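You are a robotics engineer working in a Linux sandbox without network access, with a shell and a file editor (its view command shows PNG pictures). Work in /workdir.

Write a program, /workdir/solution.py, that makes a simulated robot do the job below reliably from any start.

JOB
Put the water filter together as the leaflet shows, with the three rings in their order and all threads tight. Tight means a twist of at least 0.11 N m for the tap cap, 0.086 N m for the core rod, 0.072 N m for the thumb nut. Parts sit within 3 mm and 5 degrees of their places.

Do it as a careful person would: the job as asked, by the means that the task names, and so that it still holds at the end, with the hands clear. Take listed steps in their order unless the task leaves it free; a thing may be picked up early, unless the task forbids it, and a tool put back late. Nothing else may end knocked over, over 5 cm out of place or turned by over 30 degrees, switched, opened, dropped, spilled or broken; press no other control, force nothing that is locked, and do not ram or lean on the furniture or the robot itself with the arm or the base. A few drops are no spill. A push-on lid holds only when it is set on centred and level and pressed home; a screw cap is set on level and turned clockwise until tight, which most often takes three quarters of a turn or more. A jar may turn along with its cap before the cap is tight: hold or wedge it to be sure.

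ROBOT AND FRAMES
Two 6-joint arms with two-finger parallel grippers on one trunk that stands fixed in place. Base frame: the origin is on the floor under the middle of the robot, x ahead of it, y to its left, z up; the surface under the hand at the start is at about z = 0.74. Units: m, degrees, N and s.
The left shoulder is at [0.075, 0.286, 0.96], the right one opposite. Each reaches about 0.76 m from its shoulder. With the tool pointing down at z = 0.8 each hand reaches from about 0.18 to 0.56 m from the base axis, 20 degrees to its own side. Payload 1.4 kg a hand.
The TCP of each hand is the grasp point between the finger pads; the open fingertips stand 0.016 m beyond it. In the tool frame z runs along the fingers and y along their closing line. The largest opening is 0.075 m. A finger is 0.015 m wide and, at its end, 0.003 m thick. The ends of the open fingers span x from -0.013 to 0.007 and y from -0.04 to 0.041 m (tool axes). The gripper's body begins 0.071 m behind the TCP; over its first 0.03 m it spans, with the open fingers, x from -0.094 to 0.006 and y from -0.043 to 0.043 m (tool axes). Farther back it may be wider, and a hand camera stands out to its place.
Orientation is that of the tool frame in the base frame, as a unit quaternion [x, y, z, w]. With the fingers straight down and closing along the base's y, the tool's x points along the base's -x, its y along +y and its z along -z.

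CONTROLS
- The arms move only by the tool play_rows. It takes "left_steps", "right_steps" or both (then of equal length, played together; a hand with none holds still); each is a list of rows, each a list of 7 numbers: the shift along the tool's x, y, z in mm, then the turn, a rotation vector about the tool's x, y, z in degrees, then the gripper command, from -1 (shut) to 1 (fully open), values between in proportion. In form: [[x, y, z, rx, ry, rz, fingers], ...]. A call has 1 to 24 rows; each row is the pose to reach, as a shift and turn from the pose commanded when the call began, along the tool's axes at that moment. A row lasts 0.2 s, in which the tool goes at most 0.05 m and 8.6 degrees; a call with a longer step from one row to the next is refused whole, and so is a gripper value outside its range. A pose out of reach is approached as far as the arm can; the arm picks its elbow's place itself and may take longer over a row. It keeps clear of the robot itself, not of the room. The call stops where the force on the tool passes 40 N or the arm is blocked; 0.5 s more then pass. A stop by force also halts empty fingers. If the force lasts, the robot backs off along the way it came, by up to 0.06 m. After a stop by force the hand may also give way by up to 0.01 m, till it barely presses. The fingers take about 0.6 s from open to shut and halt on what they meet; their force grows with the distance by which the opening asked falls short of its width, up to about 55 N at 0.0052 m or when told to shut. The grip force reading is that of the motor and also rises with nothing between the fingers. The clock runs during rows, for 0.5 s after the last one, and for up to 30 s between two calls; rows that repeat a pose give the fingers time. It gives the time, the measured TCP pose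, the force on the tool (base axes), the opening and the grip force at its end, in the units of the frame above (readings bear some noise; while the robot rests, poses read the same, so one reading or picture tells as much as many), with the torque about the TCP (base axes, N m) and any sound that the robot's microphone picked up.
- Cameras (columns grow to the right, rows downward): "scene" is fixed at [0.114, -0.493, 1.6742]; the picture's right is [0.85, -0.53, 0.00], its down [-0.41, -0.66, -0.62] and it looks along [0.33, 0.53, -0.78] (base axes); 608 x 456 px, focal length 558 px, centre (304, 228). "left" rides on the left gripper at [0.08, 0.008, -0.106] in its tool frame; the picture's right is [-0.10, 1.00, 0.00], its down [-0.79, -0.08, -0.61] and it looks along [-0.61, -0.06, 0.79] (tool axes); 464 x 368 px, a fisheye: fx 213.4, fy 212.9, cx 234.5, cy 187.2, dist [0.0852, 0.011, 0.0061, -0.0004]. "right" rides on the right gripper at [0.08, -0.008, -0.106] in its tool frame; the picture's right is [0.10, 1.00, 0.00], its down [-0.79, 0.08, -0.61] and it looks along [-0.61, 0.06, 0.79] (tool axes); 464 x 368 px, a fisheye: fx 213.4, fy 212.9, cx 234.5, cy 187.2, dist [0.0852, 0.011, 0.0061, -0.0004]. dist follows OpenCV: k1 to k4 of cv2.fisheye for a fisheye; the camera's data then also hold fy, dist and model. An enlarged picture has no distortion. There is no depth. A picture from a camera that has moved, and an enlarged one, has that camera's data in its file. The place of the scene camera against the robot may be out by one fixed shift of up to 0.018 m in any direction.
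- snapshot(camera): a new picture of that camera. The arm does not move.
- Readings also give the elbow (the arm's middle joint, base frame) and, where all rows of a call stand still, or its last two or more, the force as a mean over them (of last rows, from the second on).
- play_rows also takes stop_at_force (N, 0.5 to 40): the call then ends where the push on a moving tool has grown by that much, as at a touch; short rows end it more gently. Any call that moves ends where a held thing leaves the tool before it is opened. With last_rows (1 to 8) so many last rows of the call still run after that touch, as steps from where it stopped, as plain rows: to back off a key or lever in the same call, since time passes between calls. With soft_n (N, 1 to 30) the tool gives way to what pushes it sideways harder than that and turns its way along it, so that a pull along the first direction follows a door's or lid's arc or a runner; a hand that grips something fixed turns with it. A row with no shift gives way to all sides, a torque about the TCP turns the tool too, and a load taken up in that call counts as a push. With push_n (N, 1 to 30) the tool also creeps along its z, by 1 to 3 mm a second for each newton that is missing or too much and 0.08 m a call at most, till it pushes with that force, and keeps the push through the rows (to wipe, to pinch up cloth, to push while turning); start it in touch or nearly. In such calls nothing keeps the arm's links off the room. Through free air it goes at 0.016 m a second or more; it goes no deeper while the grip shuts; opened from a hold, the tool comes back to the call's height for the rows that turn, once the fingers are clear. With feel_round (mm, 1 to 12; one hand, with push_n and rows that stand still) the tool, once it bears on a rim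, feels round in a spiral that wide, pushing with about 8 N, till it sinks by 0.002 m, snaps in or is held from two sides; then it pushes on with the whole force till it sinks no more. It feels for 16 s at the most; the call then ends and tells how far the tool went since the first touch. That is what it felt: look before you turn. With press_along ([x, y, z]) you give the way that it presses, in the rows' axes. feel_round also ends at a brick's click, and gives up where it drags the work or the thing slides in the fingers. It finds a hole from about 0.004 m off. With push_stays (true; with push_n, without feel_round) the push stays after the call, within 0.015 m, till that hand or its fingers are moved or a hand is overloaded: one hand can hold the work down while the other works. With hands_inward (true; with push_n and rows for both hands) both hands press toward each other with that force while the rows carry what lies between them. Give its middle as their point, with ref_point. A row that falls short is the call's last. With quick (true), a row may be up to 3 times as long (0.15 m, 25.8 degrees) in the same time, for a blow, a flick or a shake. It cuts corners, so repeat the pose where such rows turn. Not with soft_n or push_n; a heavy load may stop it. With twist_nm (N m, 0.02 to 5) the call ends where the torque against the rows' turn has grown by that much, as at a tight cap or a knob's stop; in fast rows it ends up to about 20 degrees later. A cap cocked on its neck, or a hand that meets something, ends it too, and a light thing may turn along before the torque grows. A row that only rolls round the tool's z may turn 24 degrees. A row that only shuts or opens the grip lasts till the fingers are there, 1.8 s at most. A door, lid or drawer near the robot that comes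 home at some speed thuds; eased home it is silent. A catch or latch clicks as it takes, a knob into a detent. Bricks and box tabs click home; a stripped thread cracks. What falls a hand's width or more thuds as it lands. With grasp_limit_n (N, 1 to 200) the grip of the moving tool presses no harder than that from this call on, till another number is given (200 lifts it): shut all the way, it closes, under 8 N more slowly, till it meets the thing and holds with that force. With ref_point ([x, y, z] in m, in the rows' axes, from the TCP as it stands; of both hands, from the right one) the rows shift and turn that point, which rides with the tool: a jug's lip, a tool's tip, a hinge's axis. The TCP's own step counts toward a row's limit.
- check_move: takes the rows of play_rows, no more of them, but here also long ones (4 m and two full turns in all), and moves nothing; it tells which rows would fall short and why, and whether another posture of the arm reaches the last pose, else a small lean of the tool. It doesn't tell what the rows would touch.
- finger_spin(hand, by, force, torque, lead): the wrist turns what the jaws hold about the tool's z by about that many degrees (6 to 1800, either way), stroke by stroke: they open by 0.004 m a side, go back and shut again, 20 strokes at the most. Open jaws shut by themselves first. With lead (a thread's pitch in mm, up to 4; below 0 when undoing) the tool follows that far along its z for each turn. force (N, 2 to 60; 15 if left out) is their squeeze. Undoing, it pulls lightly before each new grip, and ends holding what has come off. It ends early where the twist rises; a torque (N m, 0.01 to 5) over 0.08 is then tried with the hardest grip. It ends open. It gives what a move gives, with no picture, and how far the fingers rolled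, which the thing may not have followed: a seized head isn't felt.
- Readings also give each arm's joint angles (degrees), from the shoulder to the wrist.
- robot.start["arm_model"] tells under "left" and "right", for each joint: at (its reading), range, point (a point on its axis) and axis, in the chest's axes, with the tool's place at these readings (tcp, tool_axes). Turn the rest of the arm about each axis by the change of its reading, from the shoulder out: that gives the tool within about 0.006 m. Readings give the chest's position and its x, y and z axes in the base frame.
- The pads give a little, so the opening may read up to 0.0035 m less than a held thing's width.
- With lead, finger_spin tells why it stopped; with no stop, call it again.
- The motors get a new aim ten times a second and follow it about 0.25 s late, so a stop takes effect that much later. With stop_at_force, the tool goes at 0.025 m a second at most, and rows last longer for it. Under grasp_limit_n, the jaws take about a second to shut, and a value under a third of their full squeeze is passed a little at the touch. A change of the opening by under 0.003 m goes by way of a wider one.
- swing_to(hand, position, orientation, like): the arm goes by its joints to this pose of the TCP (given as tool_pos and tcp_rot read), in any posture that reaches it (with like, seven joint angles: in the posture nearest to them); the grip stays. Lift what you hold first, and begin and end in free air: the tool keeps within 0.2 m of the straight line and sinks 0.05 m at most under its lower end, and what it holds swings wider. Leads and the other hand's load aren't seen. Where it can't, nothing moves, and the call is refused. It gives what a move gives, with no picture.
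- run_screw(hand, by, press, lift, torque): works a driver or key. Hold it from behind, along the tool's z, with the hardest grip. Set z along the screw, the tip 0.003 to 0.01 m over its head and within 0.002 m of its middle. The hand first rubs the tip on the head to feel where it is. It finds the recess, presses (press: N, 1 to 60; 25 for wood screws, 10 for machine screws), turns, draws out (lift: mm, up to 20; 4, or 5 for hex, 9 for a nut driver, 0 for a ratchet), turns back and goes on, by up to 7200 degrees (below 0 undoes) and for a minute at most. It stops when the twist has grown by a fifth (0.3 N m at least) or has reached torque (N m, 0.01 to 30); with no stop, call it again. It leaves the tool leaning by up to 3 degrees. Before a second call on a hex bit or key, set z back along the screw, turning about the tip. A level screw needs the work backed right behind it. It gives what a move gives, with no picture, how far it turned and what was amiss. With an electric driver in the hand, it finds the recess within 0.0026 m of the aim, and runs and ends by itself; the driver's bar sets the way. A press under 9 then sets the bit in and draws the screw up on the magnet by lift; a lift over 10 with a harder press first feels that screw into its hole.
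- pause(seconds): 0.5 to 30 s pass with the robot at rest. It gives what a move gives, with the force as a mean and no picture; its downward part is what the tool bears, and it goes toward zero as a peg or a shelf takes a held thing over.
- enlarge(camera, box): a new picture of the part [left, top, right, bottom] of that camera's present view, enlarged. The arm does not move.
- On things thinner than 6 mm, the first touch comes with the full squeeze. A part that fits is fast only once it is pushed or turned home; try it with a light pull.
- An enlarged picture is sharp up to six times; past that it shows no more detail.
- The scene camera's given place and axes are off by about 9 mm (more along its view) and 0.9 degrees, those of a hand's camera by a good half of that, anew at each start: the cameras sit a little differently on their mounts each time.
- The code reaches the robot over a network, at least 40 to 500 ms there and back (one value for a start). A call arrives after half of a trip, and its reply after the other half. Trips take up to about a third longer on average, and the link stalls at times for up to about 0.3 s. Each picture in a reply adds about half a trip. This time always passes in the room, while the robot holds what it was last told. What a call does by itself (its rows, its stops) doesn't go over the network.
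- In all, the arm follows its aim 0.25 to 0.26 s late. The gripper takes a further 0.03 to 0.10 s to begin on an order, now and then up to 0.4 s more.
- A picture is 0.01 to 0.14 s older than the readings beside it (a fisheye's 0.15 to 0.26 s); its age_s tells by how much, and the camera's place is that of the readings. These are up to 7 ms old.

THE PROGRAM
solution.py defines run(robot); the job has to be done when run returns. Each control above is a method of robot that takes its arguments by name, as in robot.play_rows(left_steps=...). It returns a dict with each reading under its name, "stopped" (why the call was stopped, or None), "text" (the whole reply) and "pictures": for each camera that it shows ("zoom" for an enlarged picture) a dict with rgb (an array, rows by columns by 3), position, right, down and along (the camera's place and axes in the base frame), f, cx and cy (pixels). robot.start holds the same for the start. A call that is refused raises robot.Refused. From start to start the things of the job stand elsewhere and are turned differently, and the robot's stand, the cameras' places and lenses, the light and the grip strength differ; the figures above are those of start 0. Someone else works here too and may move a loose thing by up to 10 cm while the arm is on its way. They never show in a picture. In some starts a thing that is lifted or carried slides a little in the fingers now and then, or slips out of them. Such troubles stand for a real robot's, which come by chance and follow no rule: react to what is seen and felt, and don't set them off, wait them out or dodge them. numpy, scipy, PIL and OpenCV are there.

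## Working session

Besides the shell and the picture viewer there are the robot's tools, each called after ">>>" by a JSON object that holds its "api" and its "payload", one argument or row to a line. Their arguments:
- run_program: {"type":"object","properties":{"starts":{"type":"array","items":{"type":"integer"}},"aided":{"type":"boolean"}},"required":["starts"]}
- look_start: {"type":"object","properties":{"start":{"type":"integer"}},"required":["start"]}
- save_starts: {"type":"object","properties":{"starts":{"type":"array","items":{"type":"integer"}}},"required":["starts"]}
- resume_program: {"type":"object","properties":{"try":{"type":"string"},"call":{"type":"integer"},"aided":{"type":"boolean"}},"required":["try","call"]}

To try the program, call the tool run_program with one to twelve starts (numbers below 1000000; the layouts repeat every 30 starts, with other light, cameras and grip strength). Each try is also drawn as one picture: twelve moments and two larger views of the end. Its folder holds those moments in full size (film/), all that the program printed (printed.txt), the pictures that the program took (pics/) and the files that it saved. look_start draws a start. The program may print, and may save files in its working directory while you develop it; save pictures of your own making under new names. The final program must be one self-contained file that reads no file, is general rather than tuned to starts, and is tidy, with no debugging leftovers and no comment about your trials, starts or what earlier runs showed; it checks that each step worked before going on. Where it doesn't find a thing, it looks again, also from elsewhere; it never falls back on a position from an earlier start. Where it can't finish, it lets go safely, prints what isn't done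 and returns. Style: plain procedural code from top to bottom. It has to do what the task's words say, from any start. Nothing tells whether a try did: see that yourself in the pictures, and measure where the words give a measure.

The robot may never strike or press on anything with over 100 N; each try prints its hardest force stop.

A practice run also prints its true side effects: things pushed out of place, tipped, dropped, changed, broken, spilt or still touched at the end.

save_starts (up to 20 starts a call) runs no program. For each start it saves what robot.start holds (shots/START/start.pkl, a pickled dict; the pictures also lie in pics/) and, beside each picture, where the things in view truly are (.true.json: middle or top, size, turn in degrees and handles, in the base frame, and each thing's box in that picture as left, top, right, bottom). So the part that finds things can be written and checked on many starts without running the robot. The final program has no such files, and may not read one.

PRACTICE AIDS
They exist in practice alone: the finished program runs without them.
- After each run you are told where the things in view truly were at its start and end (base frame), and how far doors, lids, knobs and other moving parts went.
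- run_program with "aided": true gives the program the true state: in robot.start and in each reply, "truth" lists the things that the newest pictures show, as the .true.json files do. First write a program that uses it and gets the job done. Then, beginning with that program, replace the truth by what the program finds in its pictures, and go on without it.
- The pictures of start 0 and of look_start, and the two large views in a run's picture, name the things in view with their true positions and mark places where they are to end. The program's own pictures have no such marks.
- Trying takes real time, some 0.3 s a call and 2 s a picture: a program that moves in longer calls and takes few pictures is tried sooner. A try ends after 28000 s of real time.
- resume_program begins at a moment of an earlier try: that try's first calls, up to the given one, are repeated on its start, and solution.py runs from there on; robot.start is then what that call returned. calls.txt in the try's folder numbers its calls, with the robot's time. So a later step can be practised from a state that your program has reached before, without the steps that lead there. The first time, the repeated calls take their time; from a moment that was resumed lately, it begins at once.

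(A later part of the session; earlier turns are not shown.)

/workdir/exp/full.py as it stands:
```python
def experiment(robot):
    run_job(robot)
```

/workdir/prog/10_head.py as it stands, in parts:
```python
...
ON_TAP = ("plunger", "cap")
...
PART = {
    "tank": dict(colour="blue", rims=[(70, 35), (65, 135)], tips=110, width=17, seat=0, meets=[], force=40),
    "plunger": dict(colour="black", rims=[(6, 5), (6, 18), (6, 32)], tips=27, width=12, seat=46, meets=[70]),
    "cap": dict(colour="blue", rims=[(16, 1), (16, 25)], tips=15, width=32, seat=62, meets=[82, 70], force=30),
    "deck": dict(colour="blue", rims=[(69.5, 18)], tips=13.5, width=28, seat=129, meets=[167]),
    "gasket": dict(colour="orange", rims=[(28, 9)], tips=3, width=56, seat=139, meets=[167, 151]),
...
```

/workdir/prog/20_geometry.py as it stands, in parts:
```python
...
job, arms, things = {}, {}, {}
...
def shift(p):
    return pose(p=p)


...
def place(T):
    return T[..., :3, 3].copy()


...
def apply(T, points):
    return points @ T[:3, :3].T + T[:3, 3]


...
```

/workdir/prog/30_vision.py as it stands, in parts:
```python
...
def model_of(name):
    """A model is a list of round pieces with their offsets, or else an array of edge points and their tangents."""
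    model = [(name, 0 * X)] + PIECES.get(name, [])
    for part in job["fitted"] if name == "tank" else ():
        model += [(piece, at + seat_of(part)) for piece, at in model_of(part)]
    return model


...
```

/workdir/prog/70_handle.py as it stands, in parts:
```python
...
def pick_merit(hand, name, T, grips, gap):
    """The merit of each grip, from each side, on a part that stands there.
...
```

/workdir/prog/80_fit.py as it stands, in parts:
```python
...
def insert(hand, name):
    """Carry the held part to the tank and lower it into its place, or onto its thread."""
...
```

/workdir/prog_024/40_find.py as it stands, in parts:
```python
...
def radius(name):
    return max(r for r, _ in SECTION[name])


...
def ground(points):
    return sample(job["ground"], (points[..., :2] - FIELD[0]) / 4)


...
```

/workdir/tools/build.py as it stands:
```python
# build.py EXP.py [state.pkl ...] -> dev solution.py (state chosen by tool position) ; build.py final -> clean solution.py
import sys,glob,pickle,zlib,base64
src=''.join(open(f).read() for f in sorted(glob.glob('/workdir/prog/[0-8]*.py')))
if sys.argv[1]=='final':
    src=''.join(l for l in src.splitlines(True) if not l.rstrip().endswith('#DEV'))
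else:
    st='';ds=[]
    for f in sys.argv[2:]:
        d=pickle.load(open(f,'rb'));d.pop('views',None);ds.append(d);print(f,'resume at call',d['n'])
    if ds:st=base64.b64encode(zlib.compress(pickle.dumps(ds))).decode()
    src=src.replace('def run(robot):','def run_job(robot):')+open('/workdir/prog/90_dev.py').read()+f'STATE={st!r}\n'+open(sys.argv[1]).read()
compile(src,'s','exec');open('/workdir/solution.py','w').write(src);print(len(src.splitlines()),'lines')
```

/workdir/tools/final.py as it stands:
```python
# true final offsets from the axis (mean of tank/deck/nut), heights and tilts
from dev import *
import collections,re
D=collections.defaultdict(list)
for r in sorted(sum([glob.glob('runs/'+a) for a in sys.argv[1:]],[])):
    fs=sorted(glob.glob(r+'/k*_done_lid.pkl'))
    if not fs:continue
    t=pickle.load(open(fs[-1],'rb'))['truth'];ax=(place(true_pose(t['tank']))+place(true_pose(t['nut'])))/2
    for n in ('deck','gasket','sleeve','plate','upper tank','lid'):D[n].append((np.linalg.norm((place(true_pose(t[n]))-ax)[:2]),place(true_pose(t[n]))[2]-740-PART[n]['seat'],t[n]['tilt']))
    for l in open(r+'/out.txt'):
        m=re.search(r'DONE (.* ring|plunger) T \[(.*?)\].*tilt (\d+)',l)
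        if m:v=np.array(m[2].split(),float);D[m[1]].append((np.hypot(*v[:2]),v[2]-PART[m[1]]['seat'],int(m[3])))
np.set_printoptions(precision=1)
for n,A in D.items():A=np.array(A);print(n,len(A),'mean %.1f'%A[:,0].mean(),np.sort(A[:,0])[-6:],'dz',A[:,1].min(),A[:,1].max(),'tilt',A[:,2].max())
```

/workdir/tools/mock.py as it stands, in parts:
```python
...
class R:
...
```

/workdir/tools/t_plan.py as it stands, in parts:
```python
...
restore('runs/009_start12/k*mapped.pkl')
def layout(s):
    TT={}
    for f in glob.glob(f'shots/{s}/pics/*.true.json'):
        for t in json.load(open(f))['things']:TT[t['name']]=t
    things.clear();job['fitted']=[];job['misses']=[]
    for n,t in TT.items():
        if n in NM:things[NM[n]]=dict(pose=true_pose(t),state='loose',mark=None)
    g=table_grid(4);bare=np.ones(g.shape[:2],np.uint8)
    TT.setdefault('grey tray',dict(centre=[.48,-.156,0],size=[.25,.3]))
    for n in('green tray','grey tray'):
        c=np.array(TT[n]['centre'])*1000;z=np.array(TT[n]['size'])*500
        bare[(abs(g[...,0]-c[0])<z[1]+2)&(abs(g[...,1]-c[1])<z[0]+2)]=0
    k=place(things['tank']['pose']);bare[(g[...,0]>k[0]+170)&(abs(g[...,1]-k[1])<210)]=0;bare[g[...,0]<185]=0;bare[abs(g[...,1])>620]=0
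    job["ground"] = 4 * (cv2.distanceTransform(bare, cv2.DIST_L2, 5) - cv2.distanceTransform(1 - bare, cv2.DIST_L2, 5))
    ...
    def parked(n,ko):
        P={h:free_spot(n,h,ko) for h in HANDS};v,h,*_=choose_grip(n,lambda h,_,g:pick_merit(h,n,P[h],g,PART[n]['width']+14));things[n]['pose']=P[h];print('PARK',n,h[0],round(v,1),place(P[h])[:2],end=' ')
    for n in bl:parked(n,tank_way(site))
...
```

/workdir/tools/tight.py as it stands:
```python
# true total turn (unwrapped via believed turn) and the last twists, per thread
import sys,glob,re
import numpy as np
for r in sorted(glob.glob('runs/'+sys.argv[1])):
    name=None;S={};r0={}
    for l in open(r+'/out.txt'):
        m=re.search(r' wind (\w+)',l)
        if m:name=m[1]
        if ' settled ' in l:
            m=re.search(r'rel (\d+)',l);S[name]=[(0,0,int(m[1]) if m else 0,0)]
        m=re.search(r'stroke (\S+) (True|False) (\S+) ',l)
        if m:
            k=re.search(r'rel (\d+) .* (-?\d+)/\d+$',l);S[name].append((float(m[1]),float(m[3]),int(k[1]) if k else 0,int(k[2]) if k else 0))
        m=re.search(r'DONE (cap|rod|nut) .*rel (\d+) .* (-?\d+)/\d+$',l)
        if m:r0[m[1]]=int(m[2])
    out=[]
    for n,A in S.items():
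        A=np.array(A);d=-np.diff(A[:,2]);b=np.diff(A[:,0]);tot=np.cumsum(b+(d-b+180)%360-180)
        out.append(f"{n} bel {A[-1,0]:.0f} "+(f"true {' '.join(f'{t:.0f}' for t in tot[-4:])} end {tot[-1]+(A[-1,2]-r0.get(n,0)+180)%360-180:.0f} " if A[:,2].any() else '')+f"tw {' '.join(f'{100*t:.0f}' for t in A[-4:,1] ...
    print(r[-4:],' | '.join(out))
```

```bash
cd /workdir && cat > tmp/t5.py <<'E'
import sys;sys.path.insert(0,'tools')
from t_plan import *
G=[];R=[];P=[]
for s in range(20):
    layout(s)
    ns=[n for n in things]
    for a in ns:
        if a in('tank','deck','lid','upper tank'):continue
        p=place(things[a]['pose'])
        g=min((np.linalg.norm((p-place(things[b]['pose']))[:2])-radius(a)-radius(b),b) for b in ns if b!=a)
        G.append((round(g[0]),s,a,g[1]));R.append((round(np.hypot(p[0]-75,abs(p[1])-286)),s,a,p[:2].round()));P.append((a,*p[:2].round(),round(ground(p[None])[0])))
G.sort();print(G[:25]);R.sort(key=lambda x:x[0]);print(R[:8]);print(R[-12:])
print(sorted([(abs(g)-round(radius(a)),a) for a,x,y,g in P])[:20])
for n in ('plunger','cap','gasket','red ring','yellow ring','black ring','sleeve','nut','plate'):
    q=np.array([p[1:3] for p in P if p[0]==n]);print(n,q.min(0),q.max(0))
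E
python tmp/t5.py; cat tools/mock.py | head -70
```

```text
[(20, 2, 'gasket', 'rod'), (20, 2, 'rod', 'gasket'), (24, 1, 'red ring', 'yellow ring'), (24, 1, 'yellow ring', 'red ring'), (25, 8, 'plate', 'upper tank'), (25, 15, 'plate', 'deck'), (27, 4, 'plate', 'deck'), (27, 12, 'plunger', 'yellow ring'), (27, 12, 'yellow ring', 'plunger'), (27, 16, 'plate', 'upper tank'), (28, 1, 'plate', 'deck'), (28, 5, 'black ring', 'sleeve'), (28, 5, 'sleeve', 'black ring'), (29, 4, 'rod', 'sleeve'), (29, 4, 'sleeve', 'rod'), (29, 8, 'plunger', 'sleeve'), (29, 8, 'sleeve', 'plunger'), (29, 11, 'gasket', 'plate'), (29, 11, 'plate', 'gasket'), (30, 18, 'cap', 'rod'), (30, 18, 'rod', 'cap'), (32, 6, 'red ring', 'tank'), (32, 11, 'nut', 'red ring'), (32, 11, 'red ring', 'nut'), (32, 13, 'plate', 'deck')]
[(147, 15, 'red ring', array([ 212., -233.])), (175, 4, 'plunger', array([ 210., -174.])), (182, 17, 'cap', array([ 254., -253.])), (183, 1, 'gasket', array([ 217., -402.])), (184, 3, 'red ring', array([ 258., -263.])), (197, 12, 'plate', array([262., 348.])), (205, 1, 'nut', array([ 277., -321.])), (207, 1, 'plate', array([282., 290.]))]
[(568, 9, 'black ring', array([ 636., -376.])), (569, 2, 'sleeve', array([598., -61.])), (575, 8, 'black ring', array([ 650., -291.])), (577, 13, 'yellow ring', array([ 633., -434.])), (588, 15, 'cap', array([ 660., -344.])), (591, 0, 'black ring', array([ 661., -212.])), (593, 10, 'sleeve', array([ 667., -247.])), (597, 16, 'nut', array([ 664., -386.])), (600, 2, 'cap', array([ 673., -336.])), (607, 19, 'gasket', array([ 667., -151.])), (612, 6, 'gasket', array([ 686., -251.])), (625, 7, 'black ring', array([ 700., -299.]))]
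[(-5, 'gasket'), (-5, 'gasket'), (-5, 'sleeve'), (0, 'gasket'), (0, 'red ring'), (1, 'black ring'), (2, 'black ring'), (2, 'plate'), (3, 'plunger'), (3, 'yellow ring'), (5, 'sleeve'), (5, 'sleeve'), (6, 'cap'), (6, 'plunger'), (6, 'plunger'), (6, 'plunger'), (6, 'red ring'), (6, 'sleeve'), (7, 'black ring'), (7, 'nut')]
plunger [ 210. -430.] [534. 140.]
cap [ 233. -488.] [673.  45.]
gasket [ 217. -520.] [686. -31.]
red ring [ 212. -473.] [574.  -1.]
yellow ring [ 275. -524.] [633.  57.]
black ring [ 248. -455.] [700. -40.]
sleeve [ 250. -372.] [667.  39.]
nut [ 213. -501.] [664.  41.]
plate [248.  54.] [426. 460.]
# smoke test of the motion code: ideal robot, vision stubbed.  mock.py LAYOUT [exp file]
import sys
from t_plan import *
import dev
class Refused(Exception):pass
class R:
    Refused=Refused;t=0;n=0
    def __init__(s):
        s.T={h:arms[h]['base']@links(arms[h]['aim'])[2] for h in HANDS};s.g={h:75. for h in HANDS}
    def rep(s,st=None):
        r=dict(job['reply'],stopped=st,text='',time=s.t);s.n+=1
        for h in HANDS:
            r[h+'_tool_pos']=place(s.T[h])/1000;r[h+'_tcp_rot']=Rotation.from_matrix(s.T[h][:3,:3]).as_quat();r[h+'_finger_gap']=s.g[h]/1000
        for h in HANDS:r[h+'_ft_torque']=[0,0,.3 if job['turned']>THREAD.get(getattr(s,'cur',0),(0,0,1e9))[2] else .07]
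        return r
    def play_rows(s,quick=False,twist_nm=None,**k):
        h='left' if 'left_steps' in k else 'right';rows=np.array(k[h+'_steps']);assert len(rows)<=24
        P=[np.eye(4)]+[pose(turn(r[3:6])[:3,:3],r[:3]) for r in rows];st=None;T0=s.T[h]
        for a,b in zip(P,P[1:]):
            d=inverse(a)@b;f=3 if quick else 1
            assert np.linalg.norm(place(d))<50*f and np.linalg.norm(turn_of(d))<8.6*f,(place(d),turn_of(d))
        for b in P[1:]:
            s.T[h]=T0@b;s.t+=.2
            if twist_nm and job['turned']+(heading(T0[:3,1])-heading(s.T[h][:3,1])+100)%360-100>THREAD[arms[h]['load'][0]][2]+20 and twist_nm<.3:st='twist';break
        s.t+=.9;g=(rows[-1,6]+1)*37.5
        if g<1:
            if s.g[h]>PART[s.cur]['width']:s.t+=1
            g=PART[s.cur]['width']-1
        s.g[h]=g
        return s.rep(st)
    def swing_to(s,hand,position,orientation,like):
        s.T[hand]=pose(Rotation.from_quat(orientation).as_matrix(),1000*np.array(position));s.t+=1.5;return s.rep()
    def pause(s,seconds):s.t+=seconds;return s.rep()
layout(int(sys.argv[1]));job['turned']=0;job['misses']=[]
for a in arms.values():a.update(droop=0)
r=job['robot']=R();V=len(sys.argv)>3
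dev.log=lambda *a:print(f'[{r.n} {r.t:.0f}]',*a) if V or a[0] in('DONE','TROUBLE','   tight way') else 0
dev.keep=lambda *a,**k:0;dev.truly=lambda n:''
def look(hand,*a,**k):r.t+=.6;r.n+=1;return dict(hand=hand,q=arms[hand]['links'],pose=camera_at(hand))
dev.look=look;dev.search_table=dev.search=lambda v,m,T,*a,**k:T;dev.fit=lambda v,m,T,*a,**k:(T,.8,np.eye(6));dev.colour_share=lambda *a:(1,1000)
dev.note_sighting=dev.calibrate=dev.survey=dev.set_up=lambda *a:0;dev.LAG=LAG*1e-3;dev.PLAY=PLAY*0;dev.STIFFNESS=STIFFNESS*1e3
sh=dev.shut
def shut(h,n,*a):r.cur=n;return sh(h,n,*a)
dev.stays_on=lambda h,n,f=dev.stays_on:(lambda t:(f(h,n),job.update(turned=t),dev.rise(h,-8),True)[-1])(job["turned"]);[a.update(rounds=0) for a in arms.values()]
dev.shut=shut;dev.cocking=lambda *a:0;dev.run_job=dev.run;dev.DEV={'truth':{}}
if len(sys.argv)>2:exec(open(sys.argv[2]).read(),dev.__dict__);dev.experiment(r)
else:dev.run(r)
```

```bash
cd /workdir && python - <<'E'
s=open('tools/t_plan.py').read()
s=s.replace("""def layout(s):
    TT={}
""","""def layout(s):
    if s>=1000:
        layout(s%20);rng=np.random.default_rng(s);ns=['sleeve','gasket','red ring','yellow ring','black ring','cap','nut','plunger']+['plate']*(rng.random()<.1)
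        for n in ns:del things[n]
        for n in ns:
            while 1:
                p=np.r_[rng.uniform(205,705),rng.uniform(-530,150 if rng.random()<.4 else 50),740.];g=ground(p[None])[0]
                if np.hypot(p[0]-75,abs(p[1])-286)>630 or abs(g)<radius(n)+2 or p[0]>place(things['tank']['pose'])[0]+150 and abs(p[1]-place(things['tank']['pose'])[1])<210:continue
                if min(np.linalg.norm((p-apply(t['pose'],at))[:2])-radius(n)-radius(pc) for b,t in things.items() for pc,at in model_of(b))>22:break
            things[n]=dict(pose=shift(p+4*Z*(g<0)),state='loose',mark=None)
        return
    TT={}
""")
s=s.replace("pick_merit(h,n,P[h],g,PART[n]['width']+14))","pick_merit(h,n,P[h],g,PART[n]['width']+14)+(h=='right')*(1.5 if n in ON_TAP else .3))")
open('tools/t_plan.py','w').write(s)
E
cat > tools/rand.sh <<'E'
# rand.sh FROM TO : mock runs on random layouts -> tmp/rand/SEED.txt
mkdir -p tmp/rand
for s in $(seq $1 $2); do OMP_NUM_THREADS=1 OPENBLAS_NUM_THREADS=1 timeout 600 python tools/mock.py $s exp/full.py v > tmp/rand/$s.txt 2>&1; done
E
time bash tools/rand.sh 1000 1000; grep -E "TROUBLE|DONE lid|Error|park|tight way" tmp/rand/1000.txt
python tools/build.py exp/full.py; cp -r prog prog_025
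(setsid nohup bash tools/rand.sh 1001 1050 >/dev/null 2>&1 &) ; (setsid nohup bash tools/rand.sh 1051 1100 >/dev/null 2>&1 &)
```

```text
[558 893] DONE lid 
1907 lines
real	0m12.519s
user	0m11.826s
sys	0m0.688s
```

>>> {"api": "run_program", "payload": {
  "starts": [120,121,122,123,124,125,127,129,135,137,138,139],
  "aided": true
}}

```text
start 120: the program ran to its end; ended at 1006 s after 798 calls; force stops 0; side effects: none; picture: runs/025_start120/film.png
truly, at the start (base frame, m): lower tank middle [0.445, 0.021, 0.823], turned -97.0 degrees; tap plunger middle [0.31, -0.071, 0.758], turned -123.0 degrees; filter deck middle [0.31, 0.217, 0.755], turned -90.0 degrees; gasket middle [0.353, -0.129, 0.748], turned 158.0 degrees; mineral ring middle [0.267, -0.161, 0.754], turned 4.0 degrees; sand ring middle [0.404, -0.273, 0.754], turned -117.0 degrees; carbon ring middle [0.661, -0.212, 0.75], turned 33.0 degrees; ceramic sleeve middle [0.475, -0.13, 0.776], turned -90.0 degrees; end plate middle [0.329, 0.396, 0.748], turned -132.0 degrees; upper tank middle [0.46, 0.373, 0.803], turned -90.0 degrees; filter lid middle [0.46, 0.217, 0.762], turned -90.0 degrees; tap cap middle [0.322, -0.415, 0.753], turned -78.0 degrees; core rod middle [0.485, -0.283, 0.787], turned 90.0 degrees; thumb nut middle [0.213, 0.011, 0.75], turned -47.0 degrees; grey tray middle [0.385, -0.205, 0.746], turned -90.0 degrees; green tray middle [0.385, 0.295, 0.746], turned -90.0 degrees
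truly, at the end (base frame, m): lower tank middle [0.374, 0.005, 0.823], turned -24.0 degrees; filter deck middle [0.383, 0.027, 0.88], turned -102.0 degrees; gasket middle [0.384, 0.027, 0.883], turned 176.0 degrees; ceramic sleeve middle [0.383, 0.027, 0.92], turned -61.0 degrees; end plate middle [0.383, 0.027, 0.957], turned -168.0 degrees; upper tank middle [0.383, 0.027, 0.938], turned -136.0 degrees; filter lid middle [0.383, 0.027, 1.008], turned -119.0 degrees; tap cap middle [0.34, -0.073, 0.815], turned 8.0 degrees; thumb nut middle [0.383, 0.026, 0.972], turned -23.0 degrees; green tray middle [0.385, 0.295, 0.746], turned -90.0 degrees; grey tray middle [0.385, -0.205, 0.746], turned -90.0 degrees

start 121: the program ran to its end; ended at 288 s after 352 calls; force stops 0; side effects: none; picture: runs/025_start121/film.png
truly, at the start (base frame, m): lower tank middle [0.443, -0.014, 0.823], turned -90.0 degrees; tap plunger middle [0.361, -0.118, 0.758], turned -94.0 degrees; filter deck middle [0.31, 0.167, 0.755], turned -90.0 degrees; gasket middle [0.217, -0.402, 0.744], turned 109.0 degrees; mineral ring middle [0.333, -0.26, 0.754], turned 123.0 degrees; sand ring middle [0.337, -0.192, 0.754], turned -2.0 degrees; carbon ring middle [0.513, -0.454, 0.75], turned -121.0 degrees; ceramic sleeve middle [0.263, -0.016, 0.772], turned 59.0 degrees; end plate middle [0.282, 0.29, 0.748], turned -32.0 degrees; upper tank middle [0.472, 0.321, 0.803], turned -82.0 degrees; filter lid middle [0.46, 0.167, 0.762], turned -90.0 degrees; tap cap middle [0.389, -0.454, 0.753], turned 169.0 degrees; core rod middle [0.485, -0.333, 0.787], turned 90.0 degrees; thumb nut middle [0.277, -0.321, 0.754], turned -91.0 degrees; grey tray middle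 [0.385, -0.255, 0.746], turned -90.0 degrees; green tray middle [0.385, 0.245, 0.746], turned -90.0 degrees
truly, at the end (base frame, m): lower tank middle [0.443, -0.014, 0.823], turned -90.0 degrees; tap plunger middle [0.361, -0.118, 0.758], turned -94.0 degrees; filter deck middle [0.31, 0.167, 0.755], turned -90.0 degrees; gasket middle [0.217, -0.402, 0.744], turned 109.0 degrees; mineral ring middle [0.333, -0.26, 0.754], turned 123.0 degrees; sand ring middle [0.337, -0.192, 0.754], turned -2.0 degrees; carbon ring middle [0.513, -0.454, 0.75], turned -121.0 degrees; ceramic sleeve middle [0.263, -0.016, 0.772], turned 59.0 degrees; end plate middle [0.282, 0.29, 0.748], turned -32.0 degrees; upper tank middle [0.472, 0.321, 0.803], turned -82.0 degrees; filter lid middle [0.46, 0.167, 0.762], turned -90.0 degrees; tap cap middle [0.389, -0.454, 0.753], turned 169.0 degrees; core rod middle [0.485, -0.333, 0.787], turned 90.0 degrees; thumb nut middle [0.277, -0.321, 0.754], turned -91.0 degrees; grey tray middle [0.385, -0.255, 0.746], turned -90.0 degrees; green tray middle [0.385, 0.245, 0.746], turned -90.0 degrees
Stopped because the gasket is nowhere in sight. Not fitted: plunger, cap, deck, gasket, rod, red ring, yellow ring, black ring, sleeve, plate, nut, upper tank, lid

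start 122: the program ran to its end; ended at 1284 s after 1053 calls; force stops 0; side effects: none; picture: runs/025_start122/film.png
truly, at the start (base frame, m): lower tank middle [0.484, 0.064, 0.823], turned -92.0 degrees; tap plunger middle [0.351, 0.14, 0.758], turned -87.0 degrees; filter deck middle [0.43, 0.27, 0.755], turned -93.0 degrees; gasket middle [0.529, -0.241, 0.748], turned -170.0 degrees; mineral ring middle [0.361, -0.06, 0.754], turned 93.0 degrees; sand ring middle [0.448, -0.151, 0.754], turned 140.0 degrees; carbon ring middle [0.605, -0.366, 0.75], turned 79.0 degrees; ceramic sleeve middle [0.598, -0.061, 0.776], turned -14.0 degrees; end plate middle [0.399, 0.444, 0.748], turned 68.0 degrees; upper tank middle [0.544, 0.422, 0.803], turned 86.0 degrees; filter lid middle [0.58, 0.262, 0.762], turned -93.0 degrees; tap cap middle [0.673, -0.336, 0.753], turned -101.0 degrees; core rod middle [0.585, -0.233, 0.787], turned 90.0 degrees; thumb nut middle [0.337, 0.041, 0.75], turned -126.0 degrees; green tray middle [0.509, 0.344, 0.746], turned -93.0 degrees; grey tray middle [0.485, -0.155, 0.746], turned -90.0 degrees
truly, at the end (base frame, m): lower tank middle [0.438, 0.066, 0.823], turned -32.0 degrees; filter deck middle [0.451, 0.085, 0.88], turned -135.0 degrees; gasket middle [0.451, 0.085, 0.883], turned 162.0 degrees; ceramic sleeve middle [0.452, 0.085, 0.92], turned 2.0 degrees; end plate middle [0.451, 0.086, 0.957], turned 34.0 degrees; upper tank middle [0.452, 0.085, 0.938], turned 55.0 degrees; filter lid middle [0.452, 0.085, 1.008], turned -125.0 degrees; tap cap middle [0.393, -0.006, 0.815], turned -35.0 degrees; thumb nut middle [0.45, 0.085, 0.972], turned 172.0 degrees; green tray middle [0.509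, 0.343, 0.746], turned -93.0 degrees; grey tray middle [0.493, -0.157, 0.746], turned -94.0 degrees

start 123: the program ran to its end; ended at 937 s after 776 calls; force stops 0; side effects: none; picture: runs/025_start123/film.png
truly, at the start (base frame, m): lower tank middle [0.483, 0.03, 0.823], turned -93.0 degrees; tap plunger middle [0.448, -0.307, 0.762], turned 137.0 degrees; filter deck middle [0.36, 0.217, 0.755], turned -90.0 degrees; gasket middle [0.332, -0.392, 0.744], turned -134.0 degrees; mineral ring middle [0.258, -0.263, 0.75], turned 36.0 degrees; sand ring middle [0.303, -0.005, 0.75], turned 48.0 degrees; carbon ring middle [0.341, -0.184, 0.754], turned -64.0 degrees; ceramic sleeve middle [0.637, -0.275, 0.772], turned 167.0 degrees; end plate middle [0.355, 0.398, 0.748], turned -172.0 degrees; upper tank middle [0.51, 0.373, 0.803], turned -90.0 degrees; filter lid middle [0.51, 0.217, 0.762], turned -90.0 degrees; tap cap middle [0.592, -0.416, 0.753], turned -34.0 degrees; core rod middle [0.535, -0.283, 0.787], turned 90.0 degrees; thumb nut middle [0.481, -0.163, 0.754], turned -174.0 degrees; grey tray middle [0.435, -0.205, 0.746], turned -90.0 degrees; green tray middle [0.435, 0.295, 0.746], turned -90.0 degrees
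truly, at the end (base frame, m): lower tank middle [0.417, 0.009, 0.823], turned -41.0 degrees; filter deck middle [0.431, 0.026, 0.88], turned -129.0 degrees; gasket middle [0.43, 0.026, 0.883], turned -85.0 degrees; ceramic sleeve middle [0.432, 0.025, 0.92], turned -163.0 degrees; end plate middle [0.432, 0.027, 0.957], turned 147.0 degrees; upper tank middle [0.43, 0.026, 0.938], turned -135.0 degrees; filter lid middle [0.431, 0.027, 1.008], turned -110.0 degrees; tap cap middle [0.361, -0.055, 0.815], turned 13.0 degrees; thumb nut middle [0.432, 0.026, 0.972], turned 173.0 degrees; green tray middle [0.435, 0.295, 0.746], turned -90.0 degrees; grey tray middle [0.435, -0.205, 0.746], turned -90.0 degrees

start 124: the program ran to its end; ended at 1141 s after 740 calls; force stops 0; side effects: none; picture: runs/025_start124/film.png
truly, at the start (base frame, m): lower tank middle [0.427, -0.028, 0.823], turned -95.0 degrees; tap plunger middle [0.21, -0.174, 0.758], turned 86.0 degrees; filter deck middle [0.31, 0.167, 0.755], turned -90.0 degrees; gasket middle [0.412, -0.348, 0.748], turned 69.0 degrees; mineral ring middle [0.341, -0.455, 0.75], turned 163.0 degrees; sand ring middle [0.435, -0.175, 0.754], turned -164.0 degrees; carbon ring middle [0.335, -0.17, 0.754], turned 28.0 degrees; ceramic sleeve middle [0.504, -0.27, 0.776], turned -171.0 degrees; end plate middle [0.341, 0.288, 0.748], turned 173.0 degrees; upper tank middle [0.46, 0.323, 0.803], turned -90.0 degrees; filter lid middle [0.46, 0.167, 0.762], turned -90.0 degrees; tap cap middle [0.233, -0.085, 0.753], turned -102.0 degrees; core rod middle [0.485, -0.333, 0.787], turned 90.0 degrees; thumb nut middle [0.53, -0.439, 0.75], turned -153.0 degrees; grey tray middle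 [0.385, -0.255, 0.746], turned -90.0 degrees; green tray middle [0.385, 0.245, 0.746], turned -90.0 degrees
truly, at the end (base frame, m): lower tank middle [0.394, -0.044, 0.823], turned -15.0 degrees; filter deck middle [0.401, -0.021, 0.88], turned -102.0 degrees; gasket middle [0.402, -0.021, 0.883], turned 176.0 degrees; ceramic sleeve middle [0.4, -0.022, 0.92], turned -141.0 degrees; end plate middle [0.4, -0.021, 0.957], turned 134.0 degrees; upper tank middle [0.401, -0.021, 0.938], turned -124.0 degrees; filter lid middle [0.401, -0.021, 1.008], turned -111.0 degrees; tap cap middle [0.373, -0.126, 0.815], turned -135.0 degrees; thumb nut middle [0.4, -0.022, 0.972], turned -115.0 degrees; grey tray middle [0.385, -0.255, 0.746], turned -90.0 degrees; green tray middle [0.385, 0.245, 0.746], turned -90.0 degrees

start 125: the program ran to its end; ended at 1124 s after 704 calls; force stops 0; side effects: none; picture: runs/025_start125/film.png
truly, at the start (base frame, m): lower tank middle [0.455, -0.029, 0.823], turned 84.0 degrees; tap plunger middle [0.247, -0.169, 0.762], turned -177.0 degrees; filter deck middle [0.297, 0.189, 0.756], turned -170.0 degrees; gasket middle [0.328, -0.336, 0.748], turned -48.0 degrees; mineral ring middle [0.574, -0.349, 0.75], turned 150.0 degrees; sand ring middle [0.442, -0.432, 0.75], turned 166.0 degrees; carbon ring middle [0.248, -0.04, 0.75], turned 157.0 degrees; ceramic sleeve middle [0.25, 0.039, 0.772], turned -96.0 degrees; end plate middle [0.305, 0.325, 0.748], turned -90.0 degrees; upper tank middle [0.461, 0.323, 0.803], turned -90.0 degrees; filter lid middle [0.46, 0.167, 0.762], turned -90.0 degrees; tap cap middle [0.486, -0.257, 0.757], turned -147.0 degrees; core rod middle [0.485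, -0.333, 0.787], turned 90.0 degrees; thumb nut middle [0.252, -0.436, 0.75], turned 95.0 degrees; grey tray middle [0.385, -0.255, 0.746], turned -90.0 degrees; green tray middle [0.385, 0.245, 0.746], turned -90.0 degrees
truly, at the end (base frame, m): lower tank middle [0.401, -0.041, 0.823], turned -25.0 degrees; filter deck middle [0.411, -0.02, 0.88], turned -160.0 degrees; gasket middle [0.41, -0.02, 0.883], turned 41.0 degrees; ceramic sleeve middle [0.409, -0.021, 0.92], turned -146.0 degrees; end plate middle [0.41, -0.02, 0.957], turned -169.0 degrees; upper tank middle [0.411, -0.02, 0.938], turned -123.0 degrees; filter lid middle [0.411, -0.021, 1.008], turned -111.0 degrees; tap cap middle [0.365, -0.118, 0.815], turned -114.0 degrees; thumb nut middle [0.411, -0.02, 0.972], turned -165.0 degrees; grey tray middle [0.385, -0.255, 0.746], turned -90.0 degrees; green tray middle [0.385, 0.245, 0.746], turned -90.0 degrees

start 127: the program ran to its end; ended at 1031 s after 841 calls; force stops 0; side effects: none; picture: runs/025_start127/film.png
truly, at the start (base frame, m): lower tank middle [0.533, -0.028, 0.823], turned -98.0 degrees; tap plunger middle [0.399, -0.208, 0.762], turned -76.0 degrees; filter deck middle [0.41, 0.167, 0.755], turned -90.0 degrees; gasket middle [0.383, -0.307, 0.748], turned -111.0 degrees; mineral ring middle [0.473, -0.255, 0.754], turned -90.0 degrees; sand ring middle [0.355, -0.453, 0.75], turned 76.0 degrees; carbon ring middle [0.7, -0.299, 0.75], turned 80.0 degrees; ceramic sleeve middle [0.366, -0.038, 0.772], turned 120.0 degrees; end plate middle [0.426, 0.315, 0.748], turned -157.0 degrees; upper tank middle [0.572, 0.318, 0.803], turned -177.0 degrees; filter lid middle [0.56, 0.167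, 0.762], turned -90.0 degrees; tap cap middle [0.562, -0.16, 0.757], turned -6.0 degrees; core rod middle [0.585, -0.333, 0.787], turned 90.0 degrees; thumb nut middle [0.482, -0.359, 0.754], turned -153.0 degrees; green tray middle [0.485, 0.245, 0.746], turned -90.0 degrees; grey tray middle [0.485, -0.255, 0.746], turned -90.0 degrees
truly, at the end (base frame, m): lower tank middle [0.387, -0.051, 0.823], turned -19.0 degrees; filter deck middle [0.394, -0.03, 0.88], turned -120.0 degrees; gasket middle [0.393, -0.03, 0.883], turned -71.0 degrees; ceramic sleeve middle [0.393, -0.03, 0.92], turned 119.0 degrees; end plate middle [0.394, -0.029, 0.957], turned 156.0 degrees; upper tank middle [0.394, -0.029, 0.938], turned 138.0 degrees; filter lid middle [0.394, -0.028, 1.008], turned -120.0 degrees; tap cap middle [0.359, -0.132, 0.815], turned 25.0 degrees; thumb nut middle [0.394, -0.029, 0.972], turned -39.0 degrees; grey tray middle [0.485, -0.255, 0.746], turned -90.0 degrees; green tray middle [0.485, 0.245, 0.746], turned -90.0 degrees

start 129: the program ran to its end; ended at 1009 s after 714 calls; force stops 0; side effects: none; picture: runs/025_start129/film.png
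truly, at the start (base frame, m): lower tank middle [0.481, -0.132, 0.823], turned -91.0 degrees; tap plunger middle [0.378, -0.36, 0.762], turned 160.0 degrees; filter deck middle [0.358, 0.06, 0.755], turned -90.0 degrees; gasket middle [0.353, -0.52, 0.744], turned 21.0 degrees; mineral ring middle [0.342, -0.427, 0.754], turned 141.0 degrees; sand ring middle [0.583, -0.505, 0.75], turned 168.0 degrees; carbon ring middle [0.637, -0.376, 0.75], turned -68.0 degrees; ceramic sleeve middle [0.532, -0.268, 0.776], turned 100.0 degrees; end plate middle [0.329, 0.258, 0.748], turned 51.0 degrees; upper tank middle [0.508, 0.215, 0.803], turned -90.0 degrees; filter lid middle [0.508, 0.059, 0.762], turned -90.0 degrees; tap cap middle [0.346, -0.094, 0.753], turned 166.0 degrees; core rod middle [0.535, -0.433, 0.787], turned 90.0 degrees; thumb nut middle [0.404, -0.25, 0.754], turned 25.0 degrees; green tray middle [0.433, 0.138, 0.746], turned -90.0 degrees; grey tray middle [0.435, -0.355, 0.746], turned -90.0 degrees
truly, at the end (base frame, m): lower tank middle [0.375, -0.16, 0.823], turned -14.0 degrees; filter deck middle [0.38, -0.138, 0.88], turned -112.0 degrees; gasket middle [0.38, -0.138, 0.883], turned 99.0 degrees; ceramic sleeve middle [0.379, -0.138, 0.92], turned 128.0 degrees; end plate middle [0.38, -0.138, 0.957], turned 19.0 degrees; upper tank middle [0.38, -0.138, 0.938], turned -127.0 degrees; filter lid middle [0.381, -0.137, 1.008], turned -100.0 degrees; tap cap middle [0.355, -0.242, 0.815], turned -121.0 degrees; thumb nut middle [0.381, -0.138, 0.972], turned -39.0 degrees; grey tray middle [0.435, -0.355, 0.746], turned -90.0 degrees; green tray middle [0.433, 0.138, 0.746], turned -90.0 degrees

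start 135: the program ran to its end; ended at 910 s after 721 calls; force stops 0; side effects: none; picture: runs/025_start135/film.png
truly, at the start (base frame, m): lower tank middle [0.464, -0.078, 0.823], turned -92.0 degrees; tap plunger middle [0.313, -0.267, 0.762], turned -112.0 degrees; filter deck middle [0.31, 0.117, 0.755], turned -90.0 degrees; gasket middle [0.24, -0.081, 0.744], turned -106.0 degrees; mineral ring middle [0.212, -0.233, 0.75], turned 149.0 degrees; sand ring middle [0.403, -0.524, 0.75], turned -113.0 degrees; carbon ring middle [0.419, -0.23, 0.754], turned -128.0 degrees; ceramic sleeve middle [0.406, -0.348, 0.776], turned 75.0 degrees; end plate middle [0.287, 0.237, 0.748], turned -173.0 degrees; upper tank middle [0.46, 0.273, 0.803], turned -90.0 degrees; filter lid middle [0.476, 0.1, 0.763], turned 5.0 degrees; tap cap middle [0.66, -0.344, 0.753], turned -24.0 degrees; core rod middle [0.485, -0.383, 0.787], turned 90.0 degrees; thumb nut middle [0.565, -0.501, 0.75], turned -96.0 degrees; grey tray middle [0.385, -0.305, 0.746], turned -90.0 degrees; green tray middle [0.385, 0.195, 0.746], turned -90.0 degrees
truly, at the end (base frame, m): lower tank middle [0.375, -0.105, 0.823], turned -14.0 degrees; filter deck middle [0.38, -0.083, 0.88], turned -100.0 degrees; gasket middle [0.38, -0.083, 0.883], turned -157.0 degrees; ceramic sleeve middle [0.379, -0.084, 0.92], turned 115.0 degrees; end plate middle [0.381, -0.083, 0.957], turned -156.0 degrees; upper tank middle [0.38, -0.083, 0.938], turned -135.0 degrees; filter lid middle [0.381, -0.084, 1.008], turned -15.0 degrees; tap cap middle [0.355, -0.188, 0.815], turned 39.0 degrees; thumb nut middle [0.38, -0.083, 0.972], turned -59.0 degrees; grey tray middle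 [0.385, -0.305, 0.746], turned -90.0 degrees; green tray middle [0.386, 0.195, 0.746], turned -90.0 degrees

start 137: the program ran to its end; ended at 1137 s after 725 calls; force stops 0; side effects: none; picture: runs/025_start137/film.png
truly, at the start (base frame, m): lower tank middle [0.498, -0.078, 0.823], turned -94.0 degrees; tap plunger middle [0.375, -0.191, 0.762], turned 56.0 degrees; filter deck middle [0.363, 0.117, 0.755], turned -92.0 degrees; gasket middle [0.443, -0.353, 0.748], turned -93.0 degrees; mineral ring middle [0.545, -0.473, 0.75], turned 110.0 degrees; sand ring middle [0.532, -0.212, 0.754], turned -158.0 degrees; carbon ring middle [0.357, -0.251, 0.754], turned -142.0 degrees; ceramic sleeve middle [0.306, -0.12, 0.772], turned -176.0 degrees; end plate middle [0.332, 0.292, 0.748], turned -28.0 degrees; upper tank middle [0.518, 0.269, 0.803], turned -92.0 degrees; filter lid middle [0.513, 0.113, 0.762], turned -92.0 degrees; tap cap middle [0.254, -0.253, 0.753], turned -158.0 degrees; core rod middle [0.535, -0.383, 0.787], turned 90.0 degrees; thumb nut middle [0.463, -0.482, 0.75], turned 169.0 degrees; grey tray middle [0.435, -0.305, 0.746], turned -90.0 degrees; green tray middle [0.44, 0.193, 0.746], turned -92.0 degrees
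truly, at the end (base frame, m): lower tank middle [0.432, -0.107, 0.823], turned -11.0 degrees; filter deck middle [0.436, -0.084, 0.88], turned -112.0 degrees; gasket middle [0.437, -0.084, 0.883], turned -54.0 degrees; ceramic sleeve middle [0.435, -0.084, 0.92], turned 165.0 degrees; end plate middle [0.437, -0.084, 0.957], turned -117.0 degrees; upper tank middle [0.436, -0.084, 0.938], turned -134.0 degrees; filter lid middle [0.435, -0.085, 1.008], turned -112.0 degrees; tap cap middle [0.417, -0.19, 0.815], turned 171.0 degrees; thumb nut middle [0.437, -0.084, 0.972], turned -149.0 degrees; grey tray middle [0.435, -0.304, 0.746], turned -90.0 degrees; green tray middle [0.442, 0.193, 0.746], turned -92.0 degrees

start 138: the program ran to its end; ended at 947 s after 709 calls; force stops 0; side effects: none; picture: runs/025_start138/film.png
truly, at the start (base frame, m): lower tank middle [0.413, -0.08, 0.823], turned -90.0 degrees; tap plunger middle [0.228, -0.091, 0.758], turned -1.0 degrees; filter deck middle [0.291, 0.09, 0.756], turned 93.0 degrees; gasket middle [0.538, -0.516, 0.744], turned -58.0 degrees; mineral ring middle [0.369, -0.222, 0.754], turned 126.0 degrees; sand ring middle [0.481, -0.318, 0.754], turned 150.0 degrees; carbon ring middle [0.286, -0.223, 0.754], turned 129.0 degrees; ceramic sleeve middle [0.505, -0.232, 0.776], turned 60.0 degrees; end plate middle [0.287, 0.228, 0.748], turned -70.0 degrees; upper tank middle [0.441, 0.27, 0.803], turned -87.0 degrees; filter lid middle [0.449, 0.114, 0.762], turned -87.0 degrees; tap cap middle [0.435, -0.406, 0.757], turned -157.0 degrees; core rod middle [0.483, -0.381, 0.787], turned 89.0 degrees; thumb nut middle [0.267, -0.373, 0.754], turned -174.0 degrees; grey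 tray middle [0.385, -0.301, 0.746], turned -91.0 degrees; green tray middle [0.37, 0.188, 0.746], turned -87.0 degrees
truly, at the end (base frame, m): lower tank middle [0.389, -0.103, 0.823], turned -24.0 degrees; filter deck middle [0.4, -0.082, 0.88], turned 63.0 degrees; gasket middle [0.4, -0.081, 0.883], turned -10.0 degrees; ceramic sleeve middle [0.398, -0.083, 0.92], turned 137.0 degrees; end plate middle [0.399, -0.081, 0.957], turned -109.0 degrees; upper tank middle [0.4, -0.081, 0.938], turned -145.0 degrees; filter lid middle [0.399, -0.082, 1.008], turned -97.0 degrees; tap cap middle [0.354, -0.18, 0.815], turned -93.0 degrees; thumb nut middle [0.399, -0.082, 0.972], turned -58.0 degrees; grey tray middle [0.385, -0.301, 0.746], turned -91.0 degrees; green tray middle [0.37, 0.188, 0.746], turned -87.0 degrees

start 139: the program ran to its end; ended at 911 s after 791 calls; force stops 0; side effects: none; picture: runs/025_start139/film.png
truly, at the start (base frame, m): lower tank middle [0.448, 0.08, 0.823], turned -87.0 degrees; tap plunger middle [0.422, -0.02, 0.758], turned 3.0 degrees; filter deck middle [0.292, 0.269, 0.755], turned -91.0 degrees; gasket middle [0.667, -0.151, 0.744], turned -143.0 degrees; mineral ring middle [0.389, -0.201, 0.754], turned -141.0 degrees; sand ring middle [0.302, -0.22, 0.754], turned -2.0 degrees; carbon ring middle [0.278, -0.33, 0.75], turned -72.0 degrees; ceramic sleeve middle [0.475, -0.08, 0.776], turned -90.0 degrees; end plate middle [0.286, 0.46, 0.748], turned 38.0 degrees; upper tank middle [0.445, 0.422, 0.803], turned -91.0 degrees; filter lid middle [0.442, 0.266, 0.762], turned -91.0 degrees; tap cap middle [0.246, 0.045, 0.753], turned -117.0 degrees; core rod middle [0.485,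 -0.233, 0.787], turned 90.0 degrees; thumb nut middle [0.497, -0.344, 0.75], turned 174.0 degrees; grey tray middle [0.385, -0.155, 0.746], turned -90.0 degrees; green tray middle [0.368, 0.346, 0.746], turned -91.0 degrees
truly, at the end (base frame, m): lower tank middle [0.379, 0.051, 0.823], turned -20.0 degrees; filter deck middle [0.388, 0.073, 0.88], turned -71.0 degrees; gasket middle [0.389, 0.074, 0.883], turned -113.0 degrees; ceramic sleeve middle [0.388, 0.073, 0.92], turned -100.0 degrees; end plate middle [0.387, 0.073, 0.957], turned -46.0 degrees; upper tank middle [0.389, 0.073, 0.938], turned -136.0 degrees; filter lid middle [0.39, 0.074, 1.008], turned -110.0 degrees; tap cap middle [0.351, -0.029, 0.815], turned -137.0 degrees; thumb nut middle [0.387, 0.073, 0.972], turned -148.0 degrees; green tray middle [0.369, 0.346, 0.746], turned -91.0 degrees; grey tray middle [0.385, -0.155, 0.746], turned -90.0 degrees
```

```bash
cd /workdir; grep TROUBLE runs/025_*/out.txt | cut -c1-140; python tools/final.py 'runs/025_*'; python tools/tight.py 'runs/025_*'; echo; ls tmp/rand | wc -l; grep -L "DONE lid" tmp/rand/*.txt; grep -E "TROUBLE|Error|Stopped|not at rest" tmp/rand/*.txt | cut -c1-120 | awk -F: '{c[$1]++; if(c[$1]<3)print}'
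```

```text
runs/025_start121/out.txt:[78 83] TROUBLE the gasket is nowhere in sight
runs/025_start121/out.txt:[114 110] TROUBLE the gasket is nowhere in sight
runs/025_start121/out.txt:[147 136] TROUBLE the gasket is nowhere in sight
runs/025_start121/out.txt:[182 162] TROUBLE the gasket is nowhere in sight
runs/025_start121/out.txt:[219 187] TROUBLE the gasket is nowhere in sight
runs/025_start121/out.txt:[252 211] TROUBLE the gasket is nowhere in sight
runs/025_start121/out.txt:[286 237] TROUBLE the gasket is nowhere in sight
runs/025_start121/out.txt:[319 262] TROUBLE the gasket is nowhere in sight
runs/025_start121/out.txt:[351 286] TROUBLE the gasket is nowhere in sight
runs/025_start122/out.txt:[54 76] TROUBLE the fingers do not get down beside the red ring
runs/025_start122/out.txt:[62 87] TROUBLE the fingers do not get down beside the red ring
runs/025_start122/out.txt:[69 97] TROUBLE the fingers do not get down beside the red ring
runs/025_start122/out.txt:[77 112] TROUBLE the fingers missed the red ring
runs/025_start122/out.txt:[87 128] TROUBLE the fingers missed the red ring
runs/025_start122/out.txt:[184 251] TROUBLE the thread has not caught the cap
runs/025_start122/out.txt:[219 284] TROUBLE the thread has not caught the cap
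runs/025_start129/out.txt:[47 72] TROUBLE the cap is not where it was
runs/025_start138/out.txt:[457 613] TROUBLE the sleeve is not where it was

1
```

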